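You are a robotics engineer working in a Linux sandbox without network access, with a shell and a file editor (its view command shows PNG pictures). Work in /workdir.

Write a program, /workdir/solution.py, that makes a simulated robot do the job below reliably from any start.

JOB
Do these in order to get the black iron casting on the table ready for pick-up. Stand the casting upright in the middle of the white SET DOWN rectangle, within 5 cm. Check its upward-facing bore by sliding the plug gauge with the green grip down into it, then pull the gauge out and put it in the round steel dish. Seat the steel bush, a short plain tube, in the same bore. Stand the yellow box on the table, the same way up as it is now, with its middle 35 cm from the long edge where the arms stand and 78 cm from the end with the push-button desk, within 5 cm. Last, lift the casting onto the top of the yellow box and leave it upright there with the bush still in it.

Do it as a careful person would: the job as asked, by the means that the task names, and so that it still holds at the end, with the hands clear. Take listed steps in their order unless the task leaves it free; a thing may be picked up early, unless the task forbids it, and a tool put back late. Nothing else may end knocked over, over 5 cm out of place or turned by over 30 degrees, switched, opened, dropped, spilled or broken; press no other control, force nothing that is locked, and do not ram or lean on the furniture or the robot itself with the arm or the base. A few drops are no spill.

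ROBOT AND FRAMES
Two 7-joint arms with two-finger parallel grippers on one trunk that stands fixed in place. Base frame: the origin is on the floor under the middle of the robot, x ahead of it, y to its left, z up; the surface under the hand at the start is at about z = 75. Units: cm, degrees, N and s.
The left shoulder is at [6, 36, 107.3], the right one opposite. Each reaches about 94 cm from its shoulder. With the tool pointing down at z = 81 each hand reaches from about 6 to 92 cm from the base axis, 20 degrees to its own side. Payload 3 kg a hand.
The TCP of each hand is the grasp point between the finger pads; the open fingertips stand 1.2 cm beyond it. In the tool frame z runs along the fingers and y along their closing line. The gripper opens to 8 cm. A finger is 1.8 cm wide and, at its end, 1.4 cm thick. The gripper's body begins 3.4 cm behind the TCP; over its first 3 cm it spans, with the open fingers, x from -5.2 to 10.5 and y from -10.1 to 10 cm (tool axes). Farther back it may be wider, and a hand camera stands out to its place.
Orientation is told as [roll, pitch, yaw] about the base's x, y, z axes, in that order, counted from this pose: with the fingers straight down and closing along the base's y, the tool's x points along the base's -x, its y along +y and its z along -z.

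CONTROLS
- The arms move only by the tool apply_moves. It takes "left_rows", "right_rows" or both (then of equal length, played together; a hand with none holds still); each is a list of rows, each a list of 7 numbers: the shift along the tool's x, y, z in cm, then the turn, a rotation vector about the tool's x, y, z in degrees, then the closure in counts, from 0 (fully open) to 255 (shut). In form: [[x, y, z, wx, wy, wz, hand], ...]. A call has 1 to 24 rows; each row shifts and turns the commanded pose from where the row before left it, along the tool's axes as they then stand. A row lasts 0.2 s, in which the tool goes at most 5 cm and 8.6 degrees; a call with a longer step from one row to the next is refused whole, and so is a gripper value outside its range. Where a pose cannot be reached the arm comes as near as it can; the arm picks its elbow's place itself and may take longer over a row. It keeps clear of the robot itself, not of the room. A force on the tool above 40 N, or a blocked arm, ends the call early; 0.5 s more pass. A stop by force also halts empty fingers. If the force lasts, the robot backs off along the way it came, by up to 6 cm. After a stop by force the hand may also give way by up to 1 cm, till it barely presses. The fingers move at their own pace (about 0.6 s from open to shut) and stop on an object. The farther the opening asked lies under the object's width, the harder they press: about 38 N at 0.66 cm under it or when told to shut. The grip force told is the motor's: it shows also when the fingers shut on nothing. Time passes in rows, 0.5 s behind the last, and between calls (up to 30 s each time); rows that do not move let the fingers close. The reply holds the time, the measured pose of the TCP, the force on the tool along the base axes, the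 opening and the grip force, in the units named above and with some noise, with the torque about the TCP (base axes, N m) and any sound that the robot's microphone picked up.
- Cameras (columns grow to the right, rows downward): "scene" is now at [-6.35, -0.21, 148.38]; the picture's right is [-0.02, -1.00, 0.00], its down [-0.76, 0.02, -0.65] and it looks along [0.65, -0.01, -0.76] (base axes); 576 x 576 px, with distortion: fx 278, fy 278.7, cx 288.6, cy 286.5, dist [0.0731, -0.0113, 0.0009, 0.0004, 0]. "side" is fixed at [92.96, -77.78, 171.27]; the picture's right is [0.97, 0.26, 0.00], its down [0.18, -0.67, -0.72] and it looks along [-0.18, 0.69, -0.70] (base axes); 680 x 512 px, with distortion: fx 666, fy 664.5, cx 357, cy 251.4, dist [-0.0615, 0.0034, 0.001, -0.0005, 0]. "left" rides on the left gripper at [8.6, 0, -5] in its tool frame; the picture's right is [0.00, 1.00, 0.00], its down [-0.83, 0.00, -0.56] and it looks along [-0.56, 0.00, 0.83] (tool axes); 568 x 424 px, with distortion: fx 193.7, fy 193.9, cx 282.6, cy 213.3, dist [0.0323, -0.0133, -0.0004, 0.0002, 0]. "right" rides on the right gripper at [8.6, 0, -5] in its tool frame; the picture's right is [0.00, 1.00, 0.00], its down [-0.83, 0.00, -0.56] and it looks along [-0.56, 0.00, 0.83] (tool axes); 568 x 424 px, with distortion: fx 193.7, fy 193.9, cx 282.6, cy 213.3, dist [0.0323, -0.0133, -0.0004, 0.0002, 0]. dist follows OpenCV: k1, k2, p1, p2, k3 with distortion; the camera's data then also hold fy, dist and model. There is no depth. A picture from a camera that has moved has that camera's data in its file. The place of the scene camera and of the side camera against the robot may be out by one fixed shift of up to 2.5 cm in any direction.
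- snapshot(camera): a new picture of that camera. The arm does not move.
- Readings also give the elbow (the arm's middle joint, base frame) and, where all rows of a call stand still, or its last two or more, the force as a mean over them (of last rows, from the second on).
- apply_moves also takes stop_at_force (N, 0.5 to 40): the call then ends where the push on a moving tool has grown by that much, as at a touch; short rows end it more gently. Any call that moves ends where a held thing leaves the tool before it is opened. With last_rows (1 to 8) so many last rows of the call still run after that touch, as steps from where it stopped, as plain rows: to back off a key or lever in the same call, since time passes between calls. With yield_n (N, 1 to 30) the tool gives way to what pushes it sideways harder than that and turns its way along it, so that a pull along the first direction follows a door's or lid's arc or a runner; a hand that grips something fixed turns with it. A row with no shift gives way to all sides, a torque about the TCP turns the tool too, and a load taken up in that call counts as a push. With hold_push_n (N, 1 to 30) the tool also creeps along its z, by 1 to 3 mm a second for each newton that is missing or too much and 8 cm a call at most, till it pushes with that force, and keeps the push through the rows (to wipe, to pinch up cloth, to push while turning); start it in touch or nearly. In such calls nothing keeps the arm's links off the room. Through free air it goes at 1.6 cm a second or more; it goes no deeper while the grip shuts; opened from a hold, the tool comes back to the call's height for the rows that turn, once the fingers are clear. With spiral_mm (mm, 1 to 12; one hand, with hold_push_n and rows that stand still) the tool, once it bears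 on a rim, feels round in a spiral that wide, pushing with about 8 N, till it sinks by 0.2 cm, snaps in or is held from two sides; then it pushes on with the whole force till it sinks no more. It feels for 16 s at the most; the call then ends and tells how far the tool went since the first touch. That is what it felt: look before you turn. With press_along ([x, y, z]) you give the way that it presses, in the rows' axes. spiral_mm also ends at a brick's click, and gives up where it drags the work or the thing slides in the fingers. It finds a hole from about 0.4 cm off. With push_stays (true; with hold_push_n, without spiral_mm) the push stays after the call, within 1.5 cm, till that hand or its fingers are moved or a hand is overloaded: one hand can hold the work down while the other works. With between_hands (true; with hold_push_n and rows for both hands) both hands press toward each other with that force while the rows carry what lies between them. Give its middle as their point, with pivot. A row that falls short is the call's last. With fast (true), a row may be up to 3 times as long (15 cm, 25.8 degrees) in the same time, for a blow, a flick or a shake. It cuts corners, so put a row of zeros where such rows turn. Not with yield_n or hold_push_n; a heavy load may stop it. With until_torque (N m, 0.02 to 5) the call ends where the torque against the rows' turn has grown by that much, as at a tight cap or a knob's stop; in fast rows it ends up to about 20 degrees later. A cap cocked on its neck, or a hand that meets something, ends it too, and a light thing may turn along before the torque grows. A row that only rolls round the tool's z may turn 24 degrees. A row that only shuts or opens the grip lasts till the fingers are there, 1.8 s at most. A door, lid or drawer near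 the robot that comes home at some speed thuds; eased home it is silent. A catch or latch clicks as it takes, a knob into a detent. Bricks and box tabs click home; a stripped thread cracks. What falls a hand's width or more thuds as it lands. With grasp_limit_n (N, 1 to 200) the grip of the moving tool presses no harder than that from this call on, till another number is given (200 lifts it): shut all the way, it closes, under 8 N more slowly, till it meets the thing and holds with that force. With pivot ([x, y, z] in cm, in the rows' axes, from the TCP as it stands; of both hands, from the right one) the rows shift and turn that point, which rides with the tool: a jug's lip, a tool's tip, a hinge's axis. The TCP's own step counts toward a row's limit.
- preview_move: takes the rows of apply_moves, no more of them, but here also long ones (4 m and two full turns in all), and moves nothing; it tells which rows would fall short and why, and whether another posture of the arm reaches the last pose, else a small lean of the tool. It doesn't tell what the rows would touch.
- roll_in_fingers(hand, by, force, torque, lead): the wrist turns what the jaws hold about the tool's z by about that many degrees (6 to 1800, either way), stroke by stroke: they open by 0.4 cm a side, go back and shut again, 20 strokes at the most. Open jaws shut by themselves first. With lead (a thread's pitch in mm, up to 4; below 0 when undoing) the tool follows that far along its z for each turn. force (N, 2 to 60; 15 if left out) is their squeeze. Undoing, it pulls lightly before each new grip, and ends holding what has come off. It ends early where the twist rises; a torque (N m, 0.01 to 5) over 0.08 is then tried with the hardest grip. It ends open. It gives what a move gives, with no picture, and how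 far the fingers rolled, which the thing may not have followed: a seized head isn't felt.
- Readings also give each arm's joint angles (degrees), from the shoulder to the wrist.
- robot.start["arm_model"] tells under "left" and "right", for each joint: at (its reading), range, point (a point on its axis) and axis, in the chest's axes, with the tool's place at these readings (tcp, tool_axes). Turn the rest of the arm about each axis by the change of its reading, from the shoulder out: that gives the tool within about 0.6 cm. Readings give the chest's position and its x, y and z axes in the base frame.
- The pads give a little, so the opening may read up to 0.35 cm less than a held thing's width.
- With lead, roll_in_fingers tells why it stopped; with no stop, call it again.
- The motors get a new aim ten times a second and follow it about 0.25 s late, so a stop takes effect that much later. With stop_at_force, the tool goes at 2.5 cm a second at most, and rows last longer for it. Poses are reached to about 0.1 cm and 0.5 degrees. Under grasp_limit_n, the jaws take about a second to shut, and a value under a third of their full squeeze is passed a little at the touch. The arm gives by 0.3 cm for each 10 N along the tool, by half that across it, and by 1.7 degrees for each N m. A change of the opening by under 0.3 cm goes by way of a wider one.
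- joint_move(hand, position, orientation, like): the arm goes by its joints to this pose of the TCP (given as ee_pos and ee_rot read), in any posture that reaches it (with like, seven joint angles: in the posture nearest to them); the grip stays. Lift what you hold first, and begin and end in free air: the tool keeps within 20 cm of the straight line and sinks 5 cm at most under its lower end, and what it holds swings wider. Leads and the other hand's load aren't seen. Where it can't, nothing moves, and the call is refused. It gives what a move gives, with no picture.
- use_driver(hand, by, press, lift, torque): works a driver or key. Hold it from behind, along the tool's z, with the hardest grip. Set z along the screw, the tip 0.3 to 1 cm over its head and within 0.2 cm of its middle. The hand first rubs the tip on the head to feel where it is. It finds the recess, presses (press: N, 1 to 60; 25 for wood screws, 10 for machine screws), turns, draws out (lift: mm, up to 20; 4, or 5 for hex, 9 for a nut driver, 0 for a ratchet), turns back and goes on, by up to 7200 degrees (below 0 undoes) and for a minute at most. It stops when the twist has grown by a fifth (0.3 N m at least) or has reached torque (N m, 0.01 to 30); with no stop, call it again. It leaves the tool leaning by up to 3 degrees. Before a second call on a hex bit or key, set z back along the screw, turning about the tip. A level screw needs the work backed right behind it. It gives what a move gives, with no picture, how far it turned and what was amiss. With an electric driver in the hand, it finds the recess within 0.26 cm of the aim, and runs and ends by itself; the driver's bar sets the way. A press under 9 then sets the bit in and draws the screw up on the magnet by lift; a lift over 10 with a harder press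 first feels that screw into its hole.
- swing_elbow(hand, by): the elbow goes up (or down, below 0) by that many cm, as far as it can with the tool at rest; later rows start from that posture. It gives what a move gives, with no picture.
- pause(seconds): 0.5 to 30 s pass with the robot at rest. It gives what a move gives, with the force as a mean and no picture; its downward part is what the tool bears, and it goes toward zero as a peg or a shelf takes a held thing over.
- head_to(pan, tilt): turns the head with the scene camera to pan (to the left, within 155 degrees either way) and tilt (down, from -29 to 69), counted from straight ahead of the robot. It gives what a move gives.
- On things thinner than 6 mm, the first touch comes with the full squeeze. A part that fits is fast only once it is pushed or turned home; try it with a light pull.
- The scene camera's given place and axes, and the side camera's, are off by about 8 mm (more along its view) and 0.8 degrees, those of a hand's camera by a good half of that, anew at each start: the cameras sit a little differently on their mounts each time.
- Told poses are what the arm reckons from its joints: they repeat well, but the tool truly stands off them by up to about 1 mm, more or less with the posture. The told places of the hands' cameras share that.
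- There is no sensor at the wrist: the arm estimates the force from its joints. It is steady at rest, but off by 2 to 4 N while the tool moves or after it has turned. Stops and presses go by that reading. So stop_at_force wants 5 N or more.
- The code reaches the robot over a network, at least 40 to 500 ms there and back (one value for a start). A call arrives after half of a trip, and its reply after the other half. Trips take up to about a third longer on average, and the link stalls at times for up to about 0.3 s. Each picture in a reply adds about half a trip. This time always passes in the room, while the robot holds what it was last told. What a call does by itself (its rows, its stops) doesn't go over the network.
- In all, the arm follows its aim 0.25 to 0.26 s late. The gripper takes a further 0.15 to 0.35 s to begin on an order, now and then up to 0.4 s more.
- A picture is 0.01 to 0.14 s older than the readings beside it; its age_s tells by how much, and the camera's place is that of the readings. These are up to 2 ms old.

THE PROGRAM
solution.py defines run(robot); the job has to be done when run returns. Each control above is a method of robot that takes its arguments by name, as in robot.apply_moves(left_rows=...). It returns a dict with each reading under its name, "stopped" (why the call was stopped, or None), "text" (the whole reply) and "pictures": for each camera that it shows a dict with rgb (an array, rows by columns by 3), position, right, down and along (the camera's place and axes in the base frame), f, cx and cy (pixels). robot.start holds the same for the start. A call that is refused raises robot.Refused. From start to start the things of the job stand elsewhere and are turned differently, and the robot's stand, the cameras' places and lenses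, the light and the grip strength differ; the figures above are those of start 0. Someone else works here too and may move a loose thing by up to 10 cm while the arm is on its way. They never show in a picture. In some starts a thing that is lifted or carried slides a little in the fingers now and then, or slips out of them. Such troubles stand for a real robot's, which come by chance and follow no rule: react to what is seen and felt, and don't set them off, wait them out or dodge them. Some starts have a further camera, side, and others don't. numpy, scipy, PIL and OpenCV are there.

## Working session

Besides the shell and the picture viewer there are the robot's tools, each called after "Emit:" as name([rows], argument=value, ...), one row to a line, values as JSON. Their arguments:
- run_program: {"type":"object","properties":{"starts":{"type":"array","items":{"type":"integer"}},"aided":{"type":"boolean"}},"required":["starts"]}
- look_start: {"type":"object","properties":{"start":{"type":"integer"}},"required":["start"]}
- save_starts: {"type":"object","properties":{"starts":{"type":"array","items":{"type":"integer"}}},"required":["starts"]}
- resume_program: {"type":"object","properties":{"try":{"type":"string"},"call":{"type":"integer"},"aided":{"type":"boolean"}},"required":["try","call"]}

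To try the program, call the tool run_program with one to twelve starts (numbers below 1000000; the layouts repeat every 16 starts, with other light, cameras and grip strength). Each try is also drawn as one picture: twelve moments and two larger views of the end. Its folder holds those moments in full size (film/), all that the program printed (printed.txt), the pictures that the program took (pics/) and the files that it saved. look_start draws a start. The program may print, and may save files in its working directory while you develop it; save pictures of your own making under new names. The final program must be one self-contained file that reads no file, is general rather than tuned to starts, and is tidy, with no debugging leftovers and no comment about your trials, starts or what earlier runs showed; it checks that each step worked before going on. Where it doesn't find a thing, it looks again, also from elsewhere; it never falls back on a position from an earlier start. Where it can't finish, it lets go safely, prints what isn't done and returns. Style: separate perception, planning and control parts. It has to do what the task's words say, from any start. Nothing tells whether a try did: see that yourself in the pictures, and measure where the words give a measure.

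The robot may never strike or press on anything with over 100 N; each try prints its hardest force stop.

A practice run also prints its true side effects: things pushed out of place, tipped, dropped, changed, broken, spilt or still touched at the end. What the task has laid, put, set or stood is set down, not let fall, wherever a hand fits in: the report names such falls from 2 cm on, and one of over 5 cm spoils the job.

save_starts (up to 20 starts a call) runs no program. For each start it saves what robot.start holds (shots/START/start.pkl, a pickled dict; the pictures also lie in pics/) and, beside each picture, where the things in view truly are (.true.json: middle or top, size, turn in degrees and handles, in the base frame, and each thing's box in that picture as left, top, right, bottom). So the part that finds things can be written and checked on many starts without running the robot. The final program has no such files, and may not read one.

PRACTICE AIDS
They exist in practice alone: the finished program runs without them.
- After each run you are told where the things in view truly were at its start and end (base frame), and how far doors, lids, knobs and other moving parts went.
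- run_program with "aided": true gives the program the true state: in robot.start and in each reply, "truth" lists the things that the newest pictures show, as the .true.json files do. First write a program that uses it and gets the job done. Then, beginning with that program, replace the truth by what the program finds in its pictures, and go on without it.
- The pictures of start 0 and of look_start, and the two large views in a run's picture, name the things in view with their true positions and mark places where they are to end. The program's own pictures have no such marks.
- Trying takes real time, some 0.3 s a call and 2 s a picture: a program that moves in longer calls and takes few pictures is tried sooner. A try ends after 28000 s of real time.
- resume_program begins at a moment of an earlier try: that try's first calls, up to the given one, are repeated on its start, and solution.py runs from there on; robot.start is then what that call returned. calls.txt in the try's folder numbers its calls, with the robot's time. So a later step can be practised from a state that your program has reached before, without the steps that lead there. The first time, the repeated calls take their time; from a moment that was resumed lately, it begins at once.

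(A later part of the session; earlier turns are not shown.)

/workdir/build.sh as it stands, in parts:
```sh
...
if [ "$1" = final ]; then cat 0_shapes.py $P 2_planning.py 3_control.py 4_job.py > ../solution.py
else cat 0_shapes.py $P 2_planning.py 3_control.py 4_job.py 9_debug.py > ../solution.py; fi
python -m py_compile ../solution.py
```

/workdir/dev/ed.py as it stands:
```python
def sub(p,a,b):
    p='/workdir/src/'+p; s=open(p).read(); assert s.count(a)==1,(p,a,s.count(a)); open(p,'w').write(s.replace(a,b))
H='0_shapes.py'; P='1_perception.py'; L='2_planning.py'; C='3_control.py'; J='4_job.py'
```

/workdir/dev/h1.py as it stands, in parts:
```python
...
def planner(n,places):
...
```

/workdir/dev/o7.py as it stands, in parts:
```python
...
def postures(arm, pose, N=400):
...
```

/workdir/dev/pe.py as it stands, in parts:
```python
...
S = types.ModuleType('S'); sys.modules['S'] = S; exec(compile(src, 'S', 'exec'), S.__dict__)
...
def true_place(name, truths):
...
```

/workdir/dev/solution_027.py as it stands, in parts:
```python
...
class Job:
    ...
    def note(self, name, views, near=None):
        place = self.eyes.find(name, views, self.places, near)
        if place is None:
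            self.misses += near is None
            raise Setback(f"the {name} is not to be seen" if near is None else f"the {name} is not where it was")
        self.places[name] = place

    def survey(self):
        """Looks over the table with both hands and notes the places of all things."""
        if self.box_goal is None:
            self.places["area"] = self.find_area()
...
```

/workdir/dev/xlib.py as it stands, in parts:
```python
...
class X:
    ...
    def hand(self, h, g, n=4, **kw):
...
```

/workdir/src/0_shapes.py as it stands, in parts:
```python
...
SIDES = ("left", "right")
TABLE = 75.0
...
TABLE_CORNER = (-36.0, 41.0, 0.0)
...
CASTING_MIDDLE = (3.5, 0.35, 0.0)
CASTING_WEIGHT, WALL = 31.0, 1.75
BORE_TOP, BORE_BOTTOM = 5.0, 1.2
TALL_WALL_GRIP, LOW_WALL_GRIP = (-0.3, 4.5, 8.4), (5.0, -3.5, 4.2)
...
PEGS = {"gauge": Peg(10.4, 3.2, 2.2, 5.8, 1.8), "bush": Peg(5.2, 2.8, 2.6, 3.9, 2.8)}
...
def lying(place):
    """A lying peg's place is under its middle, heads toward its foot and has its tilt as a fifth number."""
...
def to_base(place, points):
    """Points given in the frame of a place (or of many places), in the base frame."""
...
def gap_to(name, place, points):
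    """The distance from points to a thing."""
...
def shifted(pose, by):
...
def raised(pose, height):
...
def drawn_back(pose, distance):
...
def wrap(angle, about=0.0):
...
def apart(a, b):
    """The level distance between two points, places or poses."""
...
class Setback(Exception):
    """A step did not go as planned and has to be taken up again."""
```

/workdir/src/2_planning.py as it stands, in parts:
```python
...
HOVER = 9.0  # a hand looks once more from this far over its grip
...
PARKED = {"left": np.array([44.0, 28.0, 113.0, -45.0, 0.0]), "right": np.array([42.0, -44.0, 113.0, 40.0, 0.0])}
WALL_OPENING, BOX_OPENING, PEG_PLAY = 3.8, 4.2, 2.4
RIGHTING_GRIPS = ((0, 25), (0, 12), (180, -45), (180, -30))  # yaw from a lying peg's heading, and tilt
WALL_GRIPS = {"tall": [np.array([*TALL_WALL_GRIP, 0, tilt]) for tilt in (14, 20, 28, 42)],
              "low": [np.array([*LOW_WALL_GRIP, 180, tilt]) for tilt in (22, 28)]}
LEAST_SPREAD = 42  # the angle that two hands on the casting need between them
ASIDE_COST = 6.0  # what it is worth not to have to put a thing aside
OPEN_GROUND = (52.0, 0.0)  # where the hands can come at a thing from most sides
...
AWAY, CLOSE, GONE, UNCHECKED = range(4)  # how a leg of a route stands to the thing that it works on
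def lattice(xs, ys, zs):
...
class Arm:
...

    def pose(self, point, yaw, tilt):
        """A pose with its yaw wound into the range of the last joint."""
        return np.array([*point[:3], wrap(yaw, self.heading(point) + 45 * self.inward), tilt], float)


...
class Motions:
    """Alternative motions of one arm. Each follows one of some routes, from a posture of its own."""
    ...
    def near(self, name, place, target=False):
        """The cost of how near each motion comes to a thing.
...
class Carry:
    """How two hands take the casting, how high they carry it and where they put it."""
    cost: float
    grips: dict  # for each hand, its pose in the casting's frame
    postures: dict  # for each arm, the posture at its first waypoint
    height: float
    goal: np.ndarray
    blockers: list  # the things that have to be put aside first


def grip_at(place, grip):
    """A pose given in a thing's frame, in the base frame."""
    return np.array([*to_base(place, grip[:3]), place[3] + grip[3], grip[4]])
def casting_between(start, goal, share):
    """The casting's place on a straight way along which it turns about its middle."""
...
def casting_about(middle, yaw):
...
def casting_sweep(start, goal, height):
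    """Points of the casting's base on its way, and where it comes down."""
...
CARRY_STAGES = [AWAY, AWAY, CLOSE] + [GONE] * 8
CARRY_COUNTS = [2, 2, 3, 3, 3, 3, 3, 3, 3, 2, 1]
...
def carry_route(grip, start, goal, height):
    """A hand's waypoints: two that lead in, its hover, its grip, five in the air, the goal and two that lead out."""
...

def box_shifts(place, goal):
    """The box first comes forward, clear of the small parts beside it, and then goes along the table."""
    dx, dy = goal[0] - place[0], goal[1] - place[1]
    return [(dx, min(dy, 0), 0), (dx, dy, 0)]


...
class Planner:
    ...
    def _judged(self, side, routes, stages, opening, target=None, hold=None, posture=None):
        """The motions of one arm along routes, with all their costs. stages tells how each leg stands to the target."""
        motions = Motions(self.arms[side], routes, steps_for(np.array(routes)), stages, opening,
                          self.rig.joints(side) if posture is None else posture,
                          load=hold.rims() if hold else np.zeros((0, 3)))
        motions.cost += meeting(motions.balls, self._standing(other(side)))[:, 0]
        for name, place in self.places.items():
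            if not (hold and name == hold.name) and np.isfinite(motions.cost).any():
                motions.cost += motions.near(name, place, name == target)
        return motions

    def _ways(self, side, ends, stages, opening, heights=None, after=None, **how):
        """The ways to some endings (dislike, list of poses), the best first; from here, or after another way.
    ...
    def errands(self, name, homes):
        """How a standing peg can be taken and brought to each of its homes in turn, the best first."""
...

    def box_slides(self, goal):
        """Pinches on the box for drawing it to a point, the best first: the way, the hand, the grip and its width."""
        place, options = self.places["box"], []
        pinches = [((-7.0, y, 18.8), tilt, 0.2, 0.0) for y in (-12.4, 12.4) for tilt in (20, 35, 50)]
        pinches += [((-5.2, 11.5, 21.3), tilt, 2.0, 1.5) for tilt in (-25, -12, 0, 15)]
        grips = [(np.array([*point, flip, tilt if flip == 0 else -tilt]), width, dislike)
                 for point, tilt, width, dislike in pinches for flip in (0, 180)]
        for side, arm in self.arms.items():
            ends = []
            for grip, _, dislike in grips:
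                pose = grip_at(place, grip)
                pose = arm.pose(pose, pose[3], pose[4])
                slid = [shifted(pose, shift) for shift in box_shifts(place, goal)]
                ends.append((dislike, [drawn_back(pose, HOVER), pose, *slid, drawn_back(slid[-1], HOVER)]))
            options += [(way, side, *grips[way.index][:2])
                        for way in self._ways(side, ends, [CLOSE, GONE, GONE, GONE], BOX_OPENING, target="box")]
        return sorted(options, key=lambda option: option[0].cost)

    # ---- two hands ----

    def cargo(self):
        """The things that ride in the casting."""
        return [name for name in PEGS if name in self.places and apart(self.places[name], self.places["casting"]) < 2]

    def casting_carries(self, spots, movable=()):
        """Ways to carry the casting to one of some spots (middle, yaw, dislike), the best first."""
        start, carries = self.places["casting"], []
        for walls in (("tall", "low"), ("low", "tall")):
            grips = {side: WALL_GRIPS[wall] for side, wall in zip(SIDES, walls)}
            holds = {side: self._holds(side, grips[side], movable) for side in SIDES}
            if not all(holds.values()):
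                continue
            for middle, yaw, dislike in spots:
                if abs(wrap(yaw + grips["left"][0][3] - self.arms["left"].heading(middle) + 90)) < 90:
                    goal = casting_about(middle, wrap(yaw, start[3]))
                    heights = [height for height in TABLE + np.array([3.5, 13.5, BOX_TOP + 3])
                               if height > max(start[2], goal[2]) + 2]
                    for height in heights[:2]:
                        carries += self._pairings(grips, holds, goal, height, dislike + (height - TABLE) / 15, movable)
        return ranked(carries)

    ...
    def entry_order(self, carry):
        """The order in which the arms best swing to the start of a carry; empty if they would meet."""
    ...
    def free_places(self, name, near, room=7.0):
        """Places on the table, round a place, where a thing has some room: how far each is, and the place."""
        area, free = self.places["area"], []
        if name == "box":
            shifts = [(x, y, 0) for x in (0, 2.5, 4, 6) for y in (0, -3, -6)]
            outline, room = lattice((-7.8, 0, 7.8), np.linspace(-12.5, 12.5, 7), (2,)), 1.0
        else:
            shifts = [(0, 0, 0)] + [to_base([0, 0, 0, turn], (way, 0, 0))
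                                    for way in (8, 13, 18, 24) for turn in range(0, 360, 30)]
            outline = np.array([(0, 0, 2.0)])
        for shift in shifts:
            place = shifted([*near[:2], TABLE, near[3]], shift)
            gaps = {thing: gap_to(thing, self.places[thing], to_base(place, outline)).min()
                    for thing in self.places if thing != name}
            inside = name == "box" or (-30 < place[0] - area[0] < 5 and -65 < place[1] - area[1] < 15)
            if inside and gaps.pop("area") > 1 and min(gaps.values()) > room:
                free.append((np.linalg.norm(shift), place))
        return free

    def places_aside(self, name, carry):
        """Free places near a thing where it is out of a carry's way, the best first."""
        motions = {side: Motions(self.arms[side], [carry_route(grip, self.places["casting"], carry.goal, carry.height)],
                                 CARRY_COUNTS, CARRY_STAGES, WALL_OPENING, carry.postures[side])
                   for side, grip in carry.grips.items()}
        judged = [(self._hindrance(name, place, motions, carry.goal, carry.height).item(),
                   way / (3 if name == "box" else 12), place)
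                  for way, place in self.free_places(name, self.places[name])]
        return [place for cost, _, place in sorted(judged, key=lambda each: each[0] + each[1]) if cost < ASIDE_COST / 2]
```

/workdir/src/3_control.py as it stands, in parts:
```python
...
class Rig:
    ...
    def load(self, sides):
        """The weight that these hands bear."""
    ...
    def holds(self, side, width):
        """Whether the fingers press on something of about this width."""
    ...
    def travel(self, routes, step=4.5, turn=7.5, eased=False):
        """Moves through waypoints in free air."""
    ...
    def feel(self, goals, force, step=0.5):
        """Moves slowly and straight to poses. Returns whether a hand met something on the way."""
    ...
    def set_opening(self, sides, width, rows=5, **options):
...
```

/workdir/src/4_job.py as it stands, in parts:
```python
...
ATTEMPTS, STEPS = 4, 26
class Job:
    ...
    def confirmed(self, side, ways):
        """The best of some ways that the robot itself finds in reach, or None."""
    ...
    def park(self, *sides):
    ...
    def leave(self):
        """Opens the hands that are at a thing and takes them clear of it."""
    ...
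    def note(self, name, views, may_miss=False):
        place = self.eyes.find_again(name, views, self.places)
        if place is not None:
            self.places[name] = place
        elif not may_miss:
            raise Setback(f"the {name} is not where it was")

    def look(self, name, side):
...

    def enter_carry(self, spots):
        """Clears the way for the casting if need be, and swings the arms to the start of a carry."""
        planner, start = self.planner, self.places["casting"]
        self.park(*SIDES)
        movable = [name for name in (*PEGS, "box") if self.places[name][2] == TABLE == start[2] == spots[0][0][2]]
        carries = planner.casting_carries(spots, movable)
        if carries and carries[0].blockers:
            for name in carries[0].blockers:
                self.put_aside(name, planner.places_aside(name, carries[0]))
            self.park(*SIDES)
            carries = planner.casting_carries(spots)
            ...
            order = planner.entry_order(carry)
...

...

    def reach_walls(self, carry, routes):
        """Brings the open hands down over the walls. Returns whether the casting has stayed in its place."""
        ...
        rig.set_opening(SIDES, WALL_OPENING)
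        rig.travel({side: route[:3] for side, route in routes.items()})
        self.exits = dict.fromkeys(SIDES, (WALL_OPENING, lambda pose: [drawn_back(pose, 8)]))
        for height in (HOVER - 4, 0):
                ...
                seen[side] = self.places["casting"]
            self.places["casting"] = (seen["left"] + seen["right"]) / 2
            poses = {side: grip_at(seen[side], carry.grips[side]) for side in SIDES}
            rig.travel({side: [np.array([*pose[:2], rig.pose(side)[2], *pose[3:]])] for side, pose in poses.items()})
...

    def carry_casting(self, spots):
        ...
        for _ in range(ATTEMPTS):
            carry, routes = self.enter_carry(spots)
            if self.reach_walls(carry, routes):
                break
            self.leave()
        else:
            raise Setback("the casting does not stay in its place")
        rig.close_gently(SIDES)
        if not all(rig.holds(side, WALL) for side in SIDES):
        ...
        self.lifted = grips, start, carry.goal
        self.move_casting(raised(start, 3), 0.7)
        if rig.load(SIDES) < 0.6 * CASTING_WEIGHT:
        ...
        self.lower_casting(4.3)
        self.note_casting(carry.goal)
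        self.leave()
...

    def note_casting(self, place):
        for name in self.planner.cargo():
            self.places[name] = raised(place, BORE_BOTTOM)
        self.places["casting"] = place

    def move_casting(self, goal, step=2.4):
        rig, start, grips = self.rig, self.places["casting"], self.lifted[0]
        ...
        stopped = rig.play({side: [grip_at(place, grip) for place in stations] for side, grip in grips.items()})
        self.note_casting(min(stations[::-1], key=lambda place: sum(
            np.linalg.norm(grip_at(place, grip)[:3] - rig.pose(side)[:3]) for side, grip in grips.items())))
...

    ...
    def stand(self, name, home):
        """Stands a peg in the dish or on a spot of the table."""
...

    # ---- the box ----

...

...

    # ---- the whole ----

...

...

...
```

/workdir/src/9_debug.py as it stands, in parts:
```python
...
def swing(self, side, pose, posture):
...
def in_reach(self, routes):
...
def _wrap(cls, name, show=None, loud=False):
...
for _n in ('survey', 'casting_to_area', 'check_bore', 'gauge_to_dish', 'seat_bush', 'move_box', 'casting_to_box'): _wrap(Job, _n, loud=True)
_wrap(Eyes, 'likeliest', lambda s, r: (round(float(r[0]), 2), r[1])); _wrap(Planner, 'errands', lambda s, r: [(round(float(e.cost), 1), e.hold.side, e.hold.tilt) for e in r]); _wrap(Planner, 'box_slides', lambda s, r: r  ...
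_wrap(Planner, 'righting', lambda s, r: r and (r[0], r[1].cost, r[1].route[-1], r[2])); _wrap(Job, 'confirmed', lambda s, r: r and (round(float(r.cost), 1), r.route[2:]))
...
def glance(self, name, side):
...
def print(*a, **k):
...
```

```bash
cd /workdir/dev; cat c8.py | head -40; ls ../shots/0 ../shots/0/pics
```

```text
from h1 import *
import sys
rng=np.random.default_rng(int(sys.argv[1])); res=[]
LAY=[(6,dict(area=[61,12,75,0],box=[73,-27.2,75,0],casting=[60.6,15.8,75,-90],dish=[34.1,26.5,75,0],gauge=[34.1,26.5,76.4,0],bush=[68.5,-4.2,75,0])),
     (12,dict(area=[71,27,75,0],box=[78,-22,75,90],casting=[70.6,23.5,75,90],dish=[44.8,28.2,75,0],gauge=[44.8,28.2,76.4,0],bush=[70.8,8.6,75,0])),
     (14,dict(area=[61,17,75,0],box=[81.6,-30,75,270],casting=[61.3,13.6,75,90],dish=[35.2,41.1,75,0],gauge=[35.2,41.1,76.4,0],bush=[68.7,-2.2,75,0]))]
def sample(k):
  while True:
    n,pl=LAY[k%3]; P=planner(n,pl); name=['bush','gauge'][rng.integers(2)]
    if name=='gauge': P.places['gauge']=np.array([pl['casting'][0]-15,pl['casting'][1]-8,75,0.])
    a,b=P.places[name][:2],P.places['casting'][:2]
    xy=a+(b-a)*rng.uniform(0,1)**2+rng.normal(0,5,2); p=np.array([*xy,75,rng.uniform(0,360),90])
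    pts=S.to_base(p,[(x,0,1.4) for x in np.linspace(-1,1,5)*S.PEGS[name].length/2])
    gaps={k:S.gap_to(k,v,pts).min()-1.4 for k,v in P.places.items() if k!=name}
    gaps['area']+=10 if gaps['area']>-0.01 else 0
    if min(gaps.values())<0: continue
    P.places[name]=p; k=min(gaps,key=gaps.get); return P,name,k,float(gaps[k]),n
def feasible(P,name,grips,waist):
    peg=S.PEGS[name]; out=np.zeros(len(grips),bool)
    for side in S.SIDES:
        ends=[]
        for yaw,tilt,end in grips:
            place=P.places[name][:4]+(0,0,0,end); dip=1.2*np.cos(np.radians(tilt))+0.9*abs(np.sin(np.radians(tilt)))
            pose=S.grip_at(place,np.array([peg.length/2-waist,0,dip+0.35,yaw,tilt])); pose=P.arms[side].pose(pose,pose[3],tilt)
            ends.append((0,[S.raised(pose,9),pose]))
        for w in P._ways(side,ends,[S.CLOSE],peg.waist_width+3.2,heights=[(S.CRUISE,0)],target=name): out[w.index]=True
    return out
if __name__=='__main__':
  t0=time.time()
  while time.time()-t0<200:
    P,name,k,gap,n=sample(len(res)); ends=(0,180) if name=='bush' else (0,)
    A=[(f+o,t,e) for e in ends for f,t in S.LYING_GRIPS for o in (0,-20,20,-40,40)]
    a=feasible(P,name,A,S.PEGS[name].waist); o=np.array([abs(S.wrap(g[0]*2))/2 for g in A])
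    B=[(y,t,0) for y in range(0,360,20) for t in (-40,-20,0,20) if name=='bush' or abs(S.wrap(2*y))<=80]
    b=feasible(P,name,B,S.PEGS[name].length/2 if name=='bush' else 5.6); ob=np.array([abs(S.wrap(g[0]*2))/2 for g in B])
    res.append((name=='bush',gap,a[o==0].any(),a[o<=20].any(),a.any(),b[ob==0].any(),b[ob<=40].any(),b.any()))
  R=np.array(res,float); print(len(R),'direct0 d20 d40 relay0 relay40 relayall')
  for nm in (0,1):
    for lo,hi in((0,2),(2,4),(4,7),(7,30),(0,30)):
        s=R[(R[:,0]==nm)&(R[:,1]>=lo)&(R[:,1]<hi)]; print(['gauge','bush'][nm],lo,hi,len(s),s[:,2:].mean(0))
../shots/0:
pics
start.pkl

../shots/0/pics:
000_left.json
000_left.png
000_left.true.json
000_right.json
000_right.png
000_right.true.json
000_scene.json
000_scene.png
000_scene.true.json
000_side.json
000_side.png
000_side.true.json
```

```bash
cd /workdir/dev; cat > lay.py <<'E'
"""the true layouts"""
from h1 import *
import json
def layout(n):
    tr=[]
    for f in glob.glob(f'/workdir/shots/{n}/pics/*.true.json'):
        j=json.load(open(f)); tr.append(j if isinstance(j,list) else j.get('things',j))
    for d in glob.glob('/workdir/runs/03[123]_start*')+glob.glob('/workdir/runs/02[57]_start*'):
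        if int(d.split('start')[1])%16==n:
            tr+=[s['truth'] for s in load(d)[:9]]; break
    return {k:true_place(k,tr).round(1).tolist() for k in ('area','box','casting','dish','gauge','bush')}
if __name__=='__main__':
    L={n:layout(n) for n in range(16)}; json.dump(L,open('layouts.json','w'))
    for n,l in L.items(): print(n,' '.join('%s %s'%(k,[v[0],v[1],v[3]]) for k,v in l.items()))
E
python lay.py
```

```text
0 area [66.0, 12.0, 0.0] box [83.9, -29.7, 89.0] casting [41.4, -4.7, -53.0] dish [43.7, 25.0, 170.0] gauge [46.2, 7.0, 77.0] bush [57.4, -18.4, 65.0]
1 area [66.0, 12.0, 0.0] box [78.0, -32.6, 0.0] casting [54.1, -20.4, -111.0] dish [41.0, 28.8, -31.0] gauge [45.0, 11.5, 77.0] bush [75.6, -13.7, 36.0]
2 area [66.0, 12.0, 0.0] box [83.0, -36.9, 2.0] casting [55.1, -11.4, 166.0] dish [45.5, 31.0, -124.0] gauge [49.6, 17.7, -98.0] bush [68.2, -1.4, -152.0]
3 area [61.0, 17.0, 0.0] box [73.0, -28.4, 0.0] casting [50.2, -31.2, 81.0] dish [32.7, 10.7, -153.0] gauge [46.6, 7.5, 87.0] bush [58.8, 2.7, 114.0]
4 area [61.0, 17.0, 0.0] box [71.9, -29.0, -1.0] casting [33.2, -25.6, 27.0] dish [37.5, 30.6, -178.0] gauge [44.5, 17.2, -152.0] bush [71.7, -6.2, 110.0]
5 area [61.0, 22.0, 0.0] box [81.4, -34.9, 180.0] casting [46.5, 10.7, -100.0] dish [32.4, 25.5, -91.0] gauge [34.0, 2.5, -103.0] bush [78.3, 3.0, 69.0]
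6 area [61.0, 12.0, 0.0] box [73.0, -27.2, 0.0] casting [42.6, -2.7, -90.0] dish [34.1, 26.5, -142.0] gauge [50.4, 16.0, -73.0] bush [68.5, -4.2, -22.0]
7 area [56.0, 12.0, 0.0] box [68.0, -27.8, 0.0] casting [47.9, -11.3, 142.0] dish [37.7, 41.4, -42.0] gauge [43.0, 16.0, -154.0] bush [61.2, -10.3, -88.0]
8 area [66.0, 17.0, 0.0] box [84.4, -37.0, 91.0] casting [46.3, -19.1, -63.0] dish [48.0, 30.8, 91.0] gauge [53.0, 12.1, 135.0] bush [70.6, -8.5, 40.0]
9 area [56.0, 22.0, 0.0] box [68.0, -19.1, 0.0] casting [40.4, -3.5, 178.0] dish [38.4, 41.8, -133.0] gauge [45.7, 19.5, -179.0] bush [54.3, -3.5, -121.0]
10 area [61.0, 22.0, 0.0] box [69.4, -35.1, 88.0] casting [43.1, -20.1, 29.0] dish [40.1, 26.6, 42.0] gauge [50.7, 7.9, 46.0] bush [61.0, -9.2, 58.0]
11 area [61.0, 17.0, 0.0] box [73.0, -27.2, 0.0] casting [49.4, -1.5, -96.0] dish [33.2, 25.6, 96.0] gauge [39.8, 5.9, 63.0] bush [76.1, 1.4, -154.0]
12 area [71.0, 27.0, 0.0] box [83.0, -29.4, 0.0] casting [43.1, -22.8, 73.0] dish [44.9, 28.4, -143.0] gauge [55.9, 11.2, -93.0] bush [70.9, 8.6, 75.0]
13 area [61.0, 27.0, 0.0] box [74.2, -24.7, -92.0] casting [33.1, -2.1, -75.0] dish [36.5, 30.7, 38.0] gauge [46.1, 13.7, 92.0] bush [53.8, -0.8, 43.0]
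14 area [61.0, 17.0, 0.0] box [81.7, -30.1, -91.0] casting [39.9, -7.9, 96.0] dish [35.2, 41.1, -135.0] gauge [46.4, 21.3, -131.0] bush [68.7, -2.3, -22.0]
15 area [61.0, 22.0, 0.0] box [82.9, -31.1, 179.0] casting [36.0, -2.9, 82.0] dish [37.0, 34.2, 121.0] gauge [38.6, 19.6, 150.0] bush [53.8, -10.3, -44.0]
```

```bash
cd /workdir/dev; cat > e1.py <<'E'
from h1 import *
import json,sys,collections
LAY={int(k):v for k,v in json.load(open('layouts.json')).items()}
BASE=S.lattice(np.linspace(-4,11,7),np.linspace(-4.7,5.4,5),(0.5,))
def area_spots(P):
    middle=P.places['area'][:3]; t=P.arms['right'].shoulder-middle; t=np.array([*t[:2],0])/np.hypot(*t[:2])
    return [(middle+off*t,yaw+flip,off/2+abs(yaw-90)/100) for off in (0,2.5) for yaw in (60,90,120) for flip in (0,180)]
def box_spots(P):
    box=P.places['box']; along=S.to_base([0,0,0,box[3]],(0,1,0)); along=along*np.sign(along@(P.arms['left'].shoulder-box[:3])); top=S.to_base(box,S.BOX_TOP_MIDDLE)
    return [(top+off*along,box[3]+90+turn+flip,off/2+abs(turn)/30) for off in (0,2.5) for turn in (0,-30,30,-60,60,90) for flip in (0,180)]
def sample(rng,kind):
    while True:
        n=int(rng.integers(16)); P=planner(n,LAY[n]); pl=P.places; m=S.to_base(pl['casting'],S.CASTING_MIDDLE); yaw=pl['casting'][3]
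        if kind=='moved':
            a=rng.uniform(0,6.3); m=m+rng.uniform(4,10)*np.array([np.cos(a),np.sin(a),0]); yaw+=rng.uniform(-15,15)
        elif kind=='drop1':
            m=m+(pl['area'][:3]-m)*rng.uniform()**3+(*rng.normal(0,6,2),0); yaw+=rng.normal(0,40)
        else:
            pl['box'][:2]=pl['area'][:2]+(-1,-37); pl['gauge']=S.raised(pl['dish'],1.4)
            m=pl['area'][:3]+(0,-25*rng.uniform()**3,0)+(*rng.normal(0,5,2),0); yaw=rng.choice([90,-90])+rng.normal(0,40)
        pl['casting']=S.casting_about(m,yaw); pts=S.to_base(pl['casting'],BASE)
        if kind=='drop2': pl['bush']=S.raised(pl['casting'],1.2)
        g={k:S.gap_to(k,v,pts).min() for k,v in pl.items() if k!='casting' and k not in P.cargo()}
        g['area']+=10*(g['area']>0.4)
        if min(g.values())>0.5 and pts[:,0].min()>pl['area'][0]-35:
            k=min(g,key=g.get); return n,P,(box_spots if kind=='drop2' else area_spots)(P),k,round(float(g[k]),1)
def classify(P,spots):
    movable=[k for k in (*S.PEGS,'box') if P.places[k][2]==75==P.places['casting'][2]==spots[0][0][2]]
    cs=P.casting_carries(spots,movable)
    if not cs: return 'none'
    if not cs[0].blockers: return 'direct'
    for i,c in enumerate(cs[:12]):
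        if all(P.places_aside(k,c) for k in c.blockers): return 'aside' if i==0 else 'later'
    return 'noaside '+' '.join(cs[0].blockers)
if __name__=='__main__':
    kind=sys.argv[1]; rng=np.random.default_rng(1); t0=time.time(); res=[]
    while time.time()-t0<float(sys.argv[2]):
        n,P,spots,k,g=sample(rng,kind); res.append((classify(P,spots),n,k,g,P.places['casting'].round()[[0,1,3]].tolist()))
    print(kind,len(res),collections.Counter(r[0] for r in res))
    for r in [r for r in res if r[0][:2]=='no'][:14]: print('  ',r)
E
export OMP_NUM_THREADS=1; (python e1.py moved 170; python e1.py drop2 200) > /tmp/a.txt & python e1.py drop1 380; wait; cat /tmp/a.txt
```

```text
drop1 156 Counter({'direct': 115, 'aside': 28, 'none': 7, 'noaside box': 4, 'later': 2})
   ('none', 12, 'bush', 1.1, [70.0, 17.0, 31.0])
   ('noaside box', 10, 'box', 3.1, [49.0, -16.0, -18.0])
   ('none', 2, 'bush', 3.4, [73.0, 11.0, 197.0])
   ('noaside box', 6, 'box', 7.7, [54.0, -12.0, -181.0])
   ('none', 13, 'area', 10.5, [36.0, -19.0, -89.0])
   ('none', 1, 'box', 7.1, [58.0, -31.0, -145.0])
   ('none', 1, 'box', 9.9, [55.0, -25.0, -132.0])
   ('none', 3, 'box', 2.2, [55.0, -35.0, 62.0])
   ('noaside box', 7, 'bush', 2.9, [54.0, -6.0, 158.0])
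   ('noaside box', 1, 'box', 3.2, [63.0, -27.0, -168.0])
   ('none', 3, 'box', 7.8, [49.0, -42.0, 62.0])
moved 76 Counter({'direct': 65, 'aside': 5, 'noaside box': 4, 'none': 2})
   ('noaside box', 7, 'bush', 1.5, [53.0, -12.0, 155.0])
   ('none', 3, 'box', 3.9, [56.0, -38.0, 80.0])
   ('noaside box', 7, 'box', 2.6, [52.0, -19.0, 147.0])
   ('none', 3, 'box', 6.8, [53.0, -38.0, 77.0])
   ('noaside box', 10, 'bush', 3.4, [47.0, -18.0, 22.0])
   ('noaside box', 10, 'bush', 2.1, [49.0, -19.0, 16.0])
drop2 154 Counter({'direct': 115, 'none': 39})
   ('none', 12, 'box', 6.7, [71.0, 21.0, -94.0])
   ('none', 12, 'area', 10.5, [72.0, 27.0, -55.0])
   ('none', 7, 'box', 1.4, [61.0, -6.0, 100.0])
   ('none', 0, 'box', 6.7, [63.0, -6.0, 100.0])
   ('none', 12, 'area', 10.5, [70.0, 32.0, -71.0])
   ('none', 9, 'box', 2.6, [57.0, 5.0, 103.0])
   ('none', 2, 'box', 2.7, [68.0, -3.0, 139.0])
   ('none', 14, 'box', 1.0, [59.0, -1.0, -97.0])
   ('none', 12, 'dish', 7.5, [66.0, 28.0, -62.0])
   ('none', 6, 'box', 1.1, [66.0, -7.0, 92.0])
   ('none', 7, 'box', 4.8, [52.0, -3.0, 75.0])
   ('none', 12, 'area', 10.5, [70.0, 29.0, -1.0])
   ('none', 15, 'box', 2.0, [66.0, 5.0, 108.0])
   ('none', 9, 'box', 2.3, [60.0, 4.0, 80.0])
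```

```bash
cd /workdir; cp -r src src_old2; cd dev; python - <<'E'
from ed import *
sub(L,'''WALL_OPENING, BOX_OPENING, PEG_PLAY = 3.8, 4.2, 2.4
''','''WALL_OPENING, PEG_PLAY = 3.8, 2.4
''')
sub(L,'''LEAST_SPREAD = 42''','''# Where one hand pinches a thing to draw it over the table: the point, the tilts, the width there and the dislike.
PINCHES = {"box": [((-7.0, -12.4, 18.8), (20, 35, 50), 0.2, 0.0), ((-7.0, 12.4, 18.8), (20, 35, 50), 0.2, 0.0),
                   ((-5.2, 11.5, 21.3), (-25, -12, 0, 15), 2.0, 1.5)],
           "casting": [(TALL_WALL_GRIP, (0, 14, 28, 42), WALL, 0.5), (LOW_WALL_GRIP, (-22, -35), WALL, 0.0)]}
PINCH_OPENINGS = {"box": 4.2, "casting": WALL_OPENING}
LEAST_SPREAD = 42''')
sub(L,'''def box_shifts(place, goal):
    """The box first comes forward, clear of the small parts beside it, and then goes along the table."""
    dx, dy = goal[0] - place[0], goal[1] - place[1]
    return [(dx, min(dy, 0), 0), (dx, dy, 0)]
''','''def drawing_route(name, grip, start, goal, yaw):
    """A hand's waypoints for drawing a thing over the table, wound to about a yaw: in, at the grip, along and out.

    The box first comes forward, clear of the small parts beside it, and then goes along the table.
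    """
    if name == "box":
        stations = [start] + [np.array([goal[0], y, *start[2:]]) for y in (min(start[1], goal[1]), goal[1])]
    else:
        stations = [casting_between(start, goal, share) for share in np.linspace(0, 1, 5)]
    poses = np.array([grip_at(station, grip) for station in stations])
    poses[:, 3] += wrap(poses[0, 3], yaw) - poses[0, 3]
    return [drawn_back(poses[0], HOVER), *poses, drawn_back(poses[-1], HOVER)]
''')
s=open('/workdir/src/'+L).read()
a=s.index('    def box_slides'); b=s.index('    # ---- two hands ----')
sub(L,s[a:b],'''    def slides(self, name, goal):
        """Pinches for drawing a thing to a place, the best first: the way, the hand, the grip and its width."""
        place, options = self.places[name], []
        grips = [(np.array([*point, flip, -tilt if flip else tilt]), width, dislike)
                 for point, tilts, width, dislike in PINCHES[name] for tilt in tilts for flip in (0, 180)]
        for side, arm in self.arms.items():
            ends = [(dislike, drawing_route(name, grip, place, goal, arm.easy_yaw(to_base(place, grip[:3]))))
                    for grip, _, dislike in grips]
            stages = [CLOSE] + [GONE] * (len(ends[0][1]) - 2)
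            options += [(way, side, *grips[way.index][:2])
                        for way in self._ways(side, ends, stages, PINCH_OPENINGS[name], target=name)]
        return sorted(options, key=lambda option: option[0].cost)

''')
sub(L,'''    def pose(self, point, yaw, tilt):
        """A pose with its yaw wound into the range of the last joint."""
        return np.array([*point[:3], wrap(yaw, self.heading(point) + 45 * self.inward), tilt], float)
''','''    def easy_yaw(self, point):
        """The yaw at which the last joint is in the middle of its range."""
        return self.heading(point) + 45 * self.inward

    def pose(self, point, yaw, tilt):
        """A pose with its yaw wound into the range of the last joint."""
        return np.array([*point[:3], wrap(yaw, self.easy_yaw(point)), tilt], float)
''')
sub(L,'''            if not (hold and name == hold.name) and np.isfinite(motions.cost).any():
                motions.cost += motions.near(name, place, name == target)
''','''            if not (hold and name == hold.name) and np.isfinite(motions.cost).any():
                motions.cost += motions.near(name, place, name == target)
''')
open('/workdir/src/'+L,'a').write('''
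    def workable(self, spots):
        """Ways to carry the casting, the best first, from the first one on whose blockers can all be put aside."""
        on_table = self.places["casting"][2] == spots[0][0][2] == TABLE
        movable = [name for name in (*PEGS, "box") if on_table and self.places[name][2] == TABLE]
        carries = self.casting_carries(spots, movable)
        for index, carry in enumerate(carries[:12]):
            if all(self.places_aside(name, carry) for name in carry.blockers):
                return carries[index:]
        return self.casting_carries(spots) if carries else []

    def open_place(self, spots):
        """A place to which one hand can draw the casting, and from which two can carry it to a spot; or None."""
        start, options = self.places["casting"], []
        others = [name for name in self.places if name not in ("casting", *self.cargo())]
        for way, heading, turn in itertools.product((5, 10, 16), range(0, 360, 30), (0, -25, 25, -50, 50)):
            middle = to_base([*to_base(start, CASTING_MIDDLE), heading], (way, 0, 0))
            goal = casting_about(middle, start[3] + turn)
            swept = casting_sweep(start, goal, TABLE + 2)[0].reshape(16, -1, 3)
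            gaps = {name: gap_to(name, self.places[name], swept).min(1) for name in others}
            on_table = swept[-1, :, 0].min() > self.places["area"][0] + TABLE_CORNER[0] + 3
            if on_table and all(gap.min() > min(gap[0] - 0.3, 1.8) for gap in gaps.values()):
                options.append((way / 12 + abs(turn) / 60 + apart(middle, OPEN_GROUND) / 10
                                + abs(wrap(2 * goal[3] - 180)) / 100 + max(0, 14 - gaps["box"][-1]) / 4, goal))
        goals = (goal for _, goal in sorted(options, key=lambda option: option[0])[:40] if self.slides("casting", goal))
        for goal in itertools.islice(goals, 12):
            self.move_casting(goal)
            carries = self.workable(spots)
            self.move_casting(start)
            if carries:
                return goal
        return None
''')
sub(L,'''    def casting_carries(self, spots, movable=()):''','''    def move_casting(self, place):
        """Notes a new place of the casting and of its cargo."""
        for name in self.cargo():
            self.places[name] = shifted(self.places[name], place[:3] - self.places["casting"][:3])
        self.places["casting"] = place

    def casting_carries(self, spots, movable=()):''')
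s=open('/workdir/src/'+L).read().replace('move_casting','note_casting'); open('/workdir/src/'+L,'w').write(s)

s=open('/workdir/src/'+J).read()
a=s.index('    def enter_carry'); b=s.index('    def reach_walls')
sub(J,s[a:b],'''    def clear_way(self, spots):
        """Puts aside what hinders the casting's way to one of some spots. Returns the carries that nothing blocks."""
        self.park(*SIDES)
        carries = self.planner.workable(spots)
        if carries and carries[0].blockers:
            for name in carries[0].blockers:
                self.put_aside(name, self.planner.places_aside(name, carries[0]))
            self.park(*SIDES)
            carries = self.planner.casting_carries(spots)
        return [carry for carry in carries if not carry.blockers]

    def put_aside(self, name, places):
        for place in places[:6]:
            if name == "box":
                return self.draw(name, place)
            self.places["spot"] = place
            if lying(self.places[name]) or self.planner.errands(name, ["spot"]):
                return self.stand(name, "spot")
        raise Setback(f"the {name} is in the way, and there is no place for it")

    def draw_into_the_open(self, spots):
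        goal = self.planner.open_place(spots) if self.places["casting"][2] == TABLE else None
        if goal is None:
            raise Setback("the two hands cannot carry the casting there")
        self.draw("casting", goal)

    def enter_carry(self, carries):
        """Swings the arms to the start of the first carry that the robot finds in reach, and returns it; or None."""
        for carry in carries[:10]:
            routes, order = carry.routes(self.places["casting"]), self.planner.entry_order(carry)
            if order and all(self.rig.swing(side, routes[side][0], carry.postures[side]) for side in order):
                if self.rig.in_reach(routes):
                    return carry
            self.park(*SIDES)
        return None

''')
sub(J,'''    def reach_walls(self, carry, routes):''','''    def reach_walls(self, carry):''')
sub(J,'''        rig.travel({side: route[:3] for side, route in routes.items()})
''','''        rig.travel({side: route[:3] for side, route in carry.routes(self.places["casting"]).items()})
''')
sub(J,'''            self.places["casting"] = (seen["left"] + seen["right"]) / 2
''','''            self.planner.note_casting((seen["left"] + seen["right"]) / 2)
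''')
sub(J,'''            carry, routes = self.enter_carry(spots)
            if self.reach_walls(carry, routes):
                break
            self.leave()
        else:
            raise Setback("the casting does not stay in its place")
''','''            carry = self.enter_carry(self.clear_way(spots))
            if carry is None:
                self.draw_into_the_open(spots)
            elif self.reach_walls(carry):
                break
            self.leave()
        else:
            raise Setback("the two hands do not get at the casting")
''')
sub(J,'''    def note_casting(self, place):
        for name in self.planner.cargo():
            self.places[name] = raised(place, BORE_BOTTOM)
        self.places["casting"] = place

''','')
sub(J,'''        self.note_casting(carry.goal)''','''        self.planner.note_casting(carry.goal)''')
sub(J,'''        self.note_casting(min(stations''','''        self.planner.note_casting(min(stations''')
sub(J,'''        if place is not None:
            self.places[name] = place
        elif not may_miss:
            raise Setback(f"the {name} is not where it was")
''','''        if place is None:
            if not may_miss:
                raise Setback(f"the {name} is not where it was")
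        elif name == "casting":
            self.planner.note_casting(place)
        else:
            self.places[name] = place
''')
s=open('/workdir/src/'+J).read()
a=s.index('    # ---- the box ----'); b=s.index('    # ---- the whole ----')
sub(J,s[a:b],'''    # ---- drawing things over the table ----

    def reach_pinch(self, name, goal):
        """Brings an open hand near the pinch for drawing a thing to a place. Returns the hand, the grip and its width."""
        for _ in range(ATTEMPTS):
            self.park(*SIDES)
            slides = self.planner.slides(name, goal)[:8]
            way, side, grip, width = next((slide for slide in slides if self.confirmed(slide[1], slide[:1])), [None] * 4)
            if way is None:
                raise Setback(f"no hand can get hold of the {name}")
            self.rig.set_opening([side], PINCH_OPENINGS[name])
            self.rig.travel({side: way.route[:4]})
            if self.glance(name, side):
                return side, grip, width
            if name == "casting":
                raise Setback("the casting is not where it was")
        raise Setback(f"the {name} does not stay in its place")

    def draw(self, name, goal):
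        """Draws the box or the casting over the table with one hand."""
        rig = self.rig
        side, grip, width = self.reach_pinch(name, goal)
        hover, pose, *along, _ = drawing_route(name, grip, self.places[name], goal, rig.pose(side)[3])
        rig.travel({side: [hover, drawn_back(pose, 4.5)]}, step=3)
        self.exits = {side: (PINCH_OPENINGS[name], lambda pose: [drawn_back(pose, HOVER)])}
        if rig.feel({side: pose}, 7):
            raise Setback(f"the hand met something on its way to the {name}")
        rig.set_opening([side], 0)
        if not rig.holds(side, width):
            raise Setback(f"the fingers missed the {name}")
        rig.travel({side: along}, step=1.5, turn=3, eased=True)
        self.planner.note(name, np.array([*goal[:2], TABLE, self.places[name][3] + along[-1][3] - pose[3]]))
        self.leave()
        self.park(*SIDES)
        self.look(name, "right" if name == "box" else side)

    def move_box(self):
        self.park(*SIDES)
        self.look("box", "right")
        self.draw("box", self.box_goal)

''')
sub(J,'''        if place is None:
            if not may_miss:
                raise Setback(f"the {name} is not where it was")
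        elif name == "casting":
            self.planner.note_casting(place)
        else:
            self.places[name] = place
''','''        if place is not None:
            self.planner.note(name, place)
        elif not may_miss:
            raise Setback(f"the {name} is not where it was")
''')
sub(J,'''            if name == "box":
                return self.draw(name, place)
''','''            if name == "box":
                self.look(name, "right")
                return self.draw(name, place)
''')
s=open('/workdir/src/'+J).read().replace('planner.note_casting(','planner.note("casting", '); open('/workdir/src/'+J,'w').write(s)
sub(L,'''    def note_casting(self, place):
        """Notes a new place of the casting and of its cargo."""
        for name in self.cargo():
            self.places[name] = shifted(self.places[name], place[:3] - self.places["casting"][:3])
        self.places["casting"] = place
''','''    def note(self, name, place):
        """Notes a new place of a thing. The casting takes its cargo along."""
        for rider in self.cargo() if name == "casting" else ():
            self.places[rider] = shifted(self.places[rider], place[:3] - self.places[name][:3])
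        self.places[name] = place
''')
s=open('/workdir/src/'+L).read().replace('self.note_casting(','self.note("casting", '); open('/workdir/src/'+L,'w').write(s)
sub(L,'''    blockers: list  # the things that have to be put aside first
''','''    blockers: list  # the things that have to be put aside first

    def routes(self, start):
        return {side: carry_route(grip, start, self.goal, self.height) for side, grip in self.grips.items()}
''')
sub(L,'''        motions = {side: Motions(self.arms[side], [carry_route(grip, self.places["casting"], carry.goal, carry.height)],
                                 CARRY_COUNTS, CARRY_STAGES, WALL_OPENING, carry.postures[side])
                   for side, grip in carry.grips.items()}
''','''        motions = {side: Motions(self.arms[side], [route], CARRY_COUNTS, CARRY_STAGES, WALL_OPENING,
                                 carry.postures[side]) for side, route in carry.routes(self.places["casting"]).items()}
''')
D='9_debug.py'
sub(D,"_wrap(Planner, 'box_slides',","_wrap(Planner, 'open_place'); _wrap(Planner, 'slides',")
E
cat > e2.py <<'E'
from e1 import *
kind=sys.argv[1]; rng=np.random.default_rng(1); t0=time.time(); res=[]; bad=[]
while time.time()-t0<float(sys.argv[2]):
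    n,P,spots,k,g=sample(rng,kind); c=P.workable(spots); r='ok'
    if not c:
        t1=time.time(); goal=P.open_place(spots); r='drag' if goal is not None else 'FAIL'
        sl=P.slides('casting',goal)[0] if goal is not None else None
        print(r,n,k,g,P.places['casting'].round()[[0,1,3]],goal,sl and (sl[1],sl[2],round(sl[0].cost,1)),'%.0fs'%(time.time()-t1),flush=True)
    res.append(r)
print(kind,collections.Counter(res))
E
export OMP_NUM_THREADS=1; (python e2.py moved 230; python e2.py drop2 230) > /tmp/a.txt 2>&1 & python e2.py drop1 470; wait; cat /tmp/a.txt
```

```text
drag 12 bush 1.1 [70. 17. 31.] [66.08 14.16 75.   30.76] ('left', array([ -0.3,   4.5,   8.4, 180. ,   0. ]), np.float64(1.2)) 2s
drag 10 box 3.1 [ 49. -16. -18.] [ 46.13  -4.95  75.   -67.93] ('right', array([ -0.3,   4.5,   8.4, 180. ,   0. ]), np.float64(1.3)) 4s
drag 2 bush 3.4 [ 73.  11. 197.] [ 57.01   4.77  75.   247.28] ('left', array([  5. ,  -3.5,   4.2,   0. , -22. ]), np.float64(1.8)) 4s
drag 6 box 7.7 [  54.  -12. -181.] [  52.08    0.65   75.   -131.21] ('left', array([  5. ,  -3.5,   4.2,   0. , -35. ]), np.float64(1.3)) 4s
drag 13 area 10.5 [ 36. -19. -89.] [ 40.67 -10.31  75.   -89.29] ('right', array([ -0.3,   4.5,   8.4, 180. , -28. ]), np.float64(1.2)) 3s
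drag 1 box 7.1 [  58.  -31. -145.] [ 50.4  -21.08  75.   -95.19] ('right', array([ -0.3,   4.5,   8.4, 180. ,   0. ]), np.float64(1.3)) 2s
drag 1 box 9.9 [  55.  -25. -132.] [  53.6    -8.28   75.   -106.52] ('right', array([ -0.3,   4.5,   8.4, 180. ,   0. ]), np.float64(1.4)) 3s
drag 3 box 2.2 [ 55. -35.  62.] [ 48.54 -21.65  75.    86.93] ('right', array([-0.3,  4.5,  8.4,  0. ,  0. ]), np.float64(1.4)) 3s
drag 7 bush 2.9 [ 54.  -6. 158.] [ 51.91   1.28  75.   108.08] ('left', array([ -0.3,   4.5,   8.4, 180. ,   0. ]), np.float64(1.4)) 4s
drag 1 box 3.2 [  63.  -27. -168.] [  53.4   -10.5    75.   -118.44] ('right', array([ -0.3,   4.5,   8.4, 180. ,   0. ]), np.float64(1.8)) 3s
drag 3 box 7.8 [ 49. -42.  62.] [ 45.95 -33.98  75.    86.65] ('right', array([ -0.3,   4.5,   8.4, 180. , -42. ]), np.float64(1.4)) 2s
drag 7 box 1.0 [ 54. -22. 136.] [43.81 -9.65 75.   86.04] ('right', array([  5. ,  -3.5,   4.2,   0. , -35. ]), np.float64(1.3)) 3s
drop1 Counter({'ok': 157, 'drag': 12})
drag 7 bush 1.5 [ 53. -12. 155.] [ 50.85   1.88  75.   105.46] ('right', array([  5. ,  -3.5,   4.2,   0. , -22. ]), np.float64(1.6)) 4s
drag 3 box 3.9 [ 56. -38.  80.] [ 42.35 -30.2   75.    80.16] ('right', array([ -0.3,   4.5,   8.4, 180. , -42. ]), np.float64(3.0)) 3s
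drag 7 box 2.6 [ 52. -19. 147.] [42.13 -7.19 75.   96.81] ('right', array([  5. ,  -3.5,   4.2,   0. , -35. ]), np.float64(1.3)) 3s
drag 3 box 6.8 [ 53. -38.  77.] [ 44.73 -24.59  75.    76.88] ('right', array([-0.3,  4.5,  8.4,  0. ,  0. ]), np.float64(2.5)) 4s
drag 10 bush 3.4 [ 47. -18.  22.] [ 44.84 -10.88  75.    72.31] ('right', array([-0.3,  4.5,  8.4,  0. ,  0. ]), np.float64(1.4)) 3s
drag 10 bush 2.1 [ 49. -19.  16.] [ 44.76 -11.88  75.    40.75] ('right', array([-0.3,  4.5,  8.4,  0. ,  0. ]), np.float64(1.2)) 4s
moved Counter({'ok': 73, 'drag': 6})
drag 12 box 6.7 [ 71.  21. -94.] [ 65.53  29.24  75.   -93.93] ('left', array([-0.3,  4.5,  8.4,  0. ,  0. ]), np.float64(4.0)) 2s
drag 12 area 10.5 [ 72.  27. -55.] [ 68.7   27.7   75.   -79.83] ('left', array([  5. ,  -3.5,   4.2,   0. , -22. ]), np.float64(3.2)) 2s
drag 7 box 1.4 [ 61.  -6. 100.] [ 52.76   7.7   75.   100.18] ('left', array([  5. ,  -3.5,   4.2, 180. ,  35. ]), np.float64(1.6)) 3s
drag 0 box 6.7 [ 63.  -6. 100.] [ 57.91   3.13  75.   100.14] ('left', array([  5. ,  -3.5,   4.2, 180. ,  22. ]), np.float64(1.5)) 3s
drag 12 area 10.5 [ 70.  32. -71.] [ 68.53  28.3   75.   -96.26] ('left', array([  5. ,  -3.5,   4.2,   0. , -22. ]), np.float64(1.5)) 5s
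drag 9 box 2.6 [ 57.   5. 103.] [ 57.31  15.2   75.   103.31] ('left', array([  5. ,  -3.5,   4.2, 180. ,  35. ]), np.float64(1.5)) 2s
drag 2 box 2.7 [ 68.  -3. 139.] [60.65  4.19 75.   88.75] ('left', array([  5. ,  -3.5,   4.2, 180. ,  22. ]), np.float64(1.7)) 2s
drag 14 box 1.0 [ 59.  -1. -97.] [ 51.06  12.83  75.   -97.06] ('left', array([-0.3,  4.5,  8.4,  0. ,  0. ]), np.float64(4.1)) 3s
drag 12 dish 7.5 [ 66.  28. -62.] [ 62.32  28.09  75.   -86.99] ('left', array([  5. ,  -3.5,   4.2,   0. , -22. ]), np.float64(1.6)) 2s
drag 6 box 1.1 [66. -7. 92.] [58.26  6.58 75.   91.67] ('left', array([  5. ,  -3.5,   4.2, 180. ,  35. ]), np.float64(1.6)) 2s
drag 7 box 4.8 [52. -3. 75.] [52.2   7.44 75.   74.62] ('left', array([  5. ,  -3.5,   4.2,   0. , -35. ]), np.float64(1.4)) 2s
drag 12 area 10.5 [70. 29. -1.] [67.05 23.48 75.   48.77] ('left', array([-0.3,  4.5,  8.4,  0. ,  0. ]), np.float64(4.1)) 3s
drag 15 box 2.0 [ 66.   5. 108.] [59.49 13.34 75.   83.3 ] ('left', array([  5. ,  -3.5,   4.2, 180. ,  22. ]), np.float64(1.5)) 2s
drag 9 box 2.3 [60.  4. 80.] [59.57 14.46 75.   79.69] ('left', array([  5. ,  -3.5,   4.2, 180. ,  35. ]), np.float64(1.6)) 2s
drag 14 box 7.2 [ 59.   6. -61.] [ 58.33  10.43  75.   -86.4 ] ('left', array([-0.3,  4.5,  8.4,  0. ,  0. ]), np.float64(4.0)) 2s
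drag 2 box 5.2 [ 66.   2. -28.] [ 53.94  12.28  75.   -78.4 ] ('left', array([-0.3,  4.5,  8.4,  0. ,  0. ]), np.float64(4.1)) 3s
drag 13 area 10.5 [ 61.  29. -42.] [ 58.62  22.08  75.   -92.12] ('left', array([  5. ,  -3.5,   4.2,   0. , -22. ]), np.float64(1.5)) 2s
drag 8 dish 4.6 [ 66.  28. -63.] [ 59.5   14.87  75.   -87.59] ('left', array([  5. ,  -3.5,   4.2,   0. , -22. ]), np.float64(1.5)) 2s
drag 8 dish 1.6 [ 58.  20. -14.] [ 54.89  13.61  75.   -64.16] ('left', array([  5. ,  -3.5,   4.2,   0. , -22. ]), np.float64(1.6)) 3s
drag 15 box 3.4 [ 67.   7. 119.] [61.04 15.   75.   94.21] ('left', array([  5. ,  -3.5,   4.2, 180. ,  22. ]), np.float64(1.5)) 2s
drag 14 box 8.2 [ 63.   6. -89.] [ 60.09  10.11  75.   -88.8 ] ('left', array([-0.3,  4.5,  8.4,  0. ,  0. ]), np.float64(4.0)) 2s
drag 11 box 0.9 [50. -1. 73.] [51.06  8.6  75.   98.27] ('left', array([  5. ,  -3.5,   4.2, 180. ,  35. ]), np.float64(1.5)) 2s
drag 14 box 2.4 [ 57.  -6. 109.] [55.62  4.13 75.   83.6 ] ('left', array([  5. ,  -3.5,   4.2, 180. ,  22. ]), np.float64(1.5)) 2s
drag 12 area 10.5 [  76.   26. -145.] [ 69.44  29.36  75.   -94.88] ('left', array([  5. ,  -3.5,   4.2,   0. , -22. ]), np.float64(1.6)) 2s
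drag 15 box 8.6 [ 52.  15. -28.] [ 51.9   21.72  75.   -77.57] ('left', array([-0.3,  4.5,  8.4,  0. ,  0. ]), np.float64(4.0)) 2s
drag 4 box 1.4 [ 63.  -1. 100.] [ 54.64  12.7   75.   100.43] ('left', array([  5. ,  -3.5,   4.2, 180. ,  35. ]), np.float64(1.5)) 2s
drag 3 box 0.5 [ 54.   5. -67.] [ 55.38  15.41  75.   -92.36] ('left', array([-0.3,  4.5,  8.4,  0. ,  0. ]), np.float64(4.0)) 2s
drag 5 box 5.1 [  57.   10. -161.] [  51.73   18.79   75.   -161.12] ('right', array([  5. ,  -3.5,   4.2,   0. , -22. ]), np.float64(2.0)) 3s
drag 7 box 5.2 [54. -2. 79.] [49.35  6.17 75.   79.25] ('left', array([  5. ,  -3.5,   4.2,   0. , -35. ]), np.float64(1.5)) 3s
drag 11 box 4.7 [ 58.   9. -95.] [ 52.6   17.26  75.   -94.7 ] ('left', array([-0.3,  4.5,  8.4,  0. ,  0. ]), np.float64(4.0)) 2s
drop2 Counter({'ok': 96, 'drag': 30})
```

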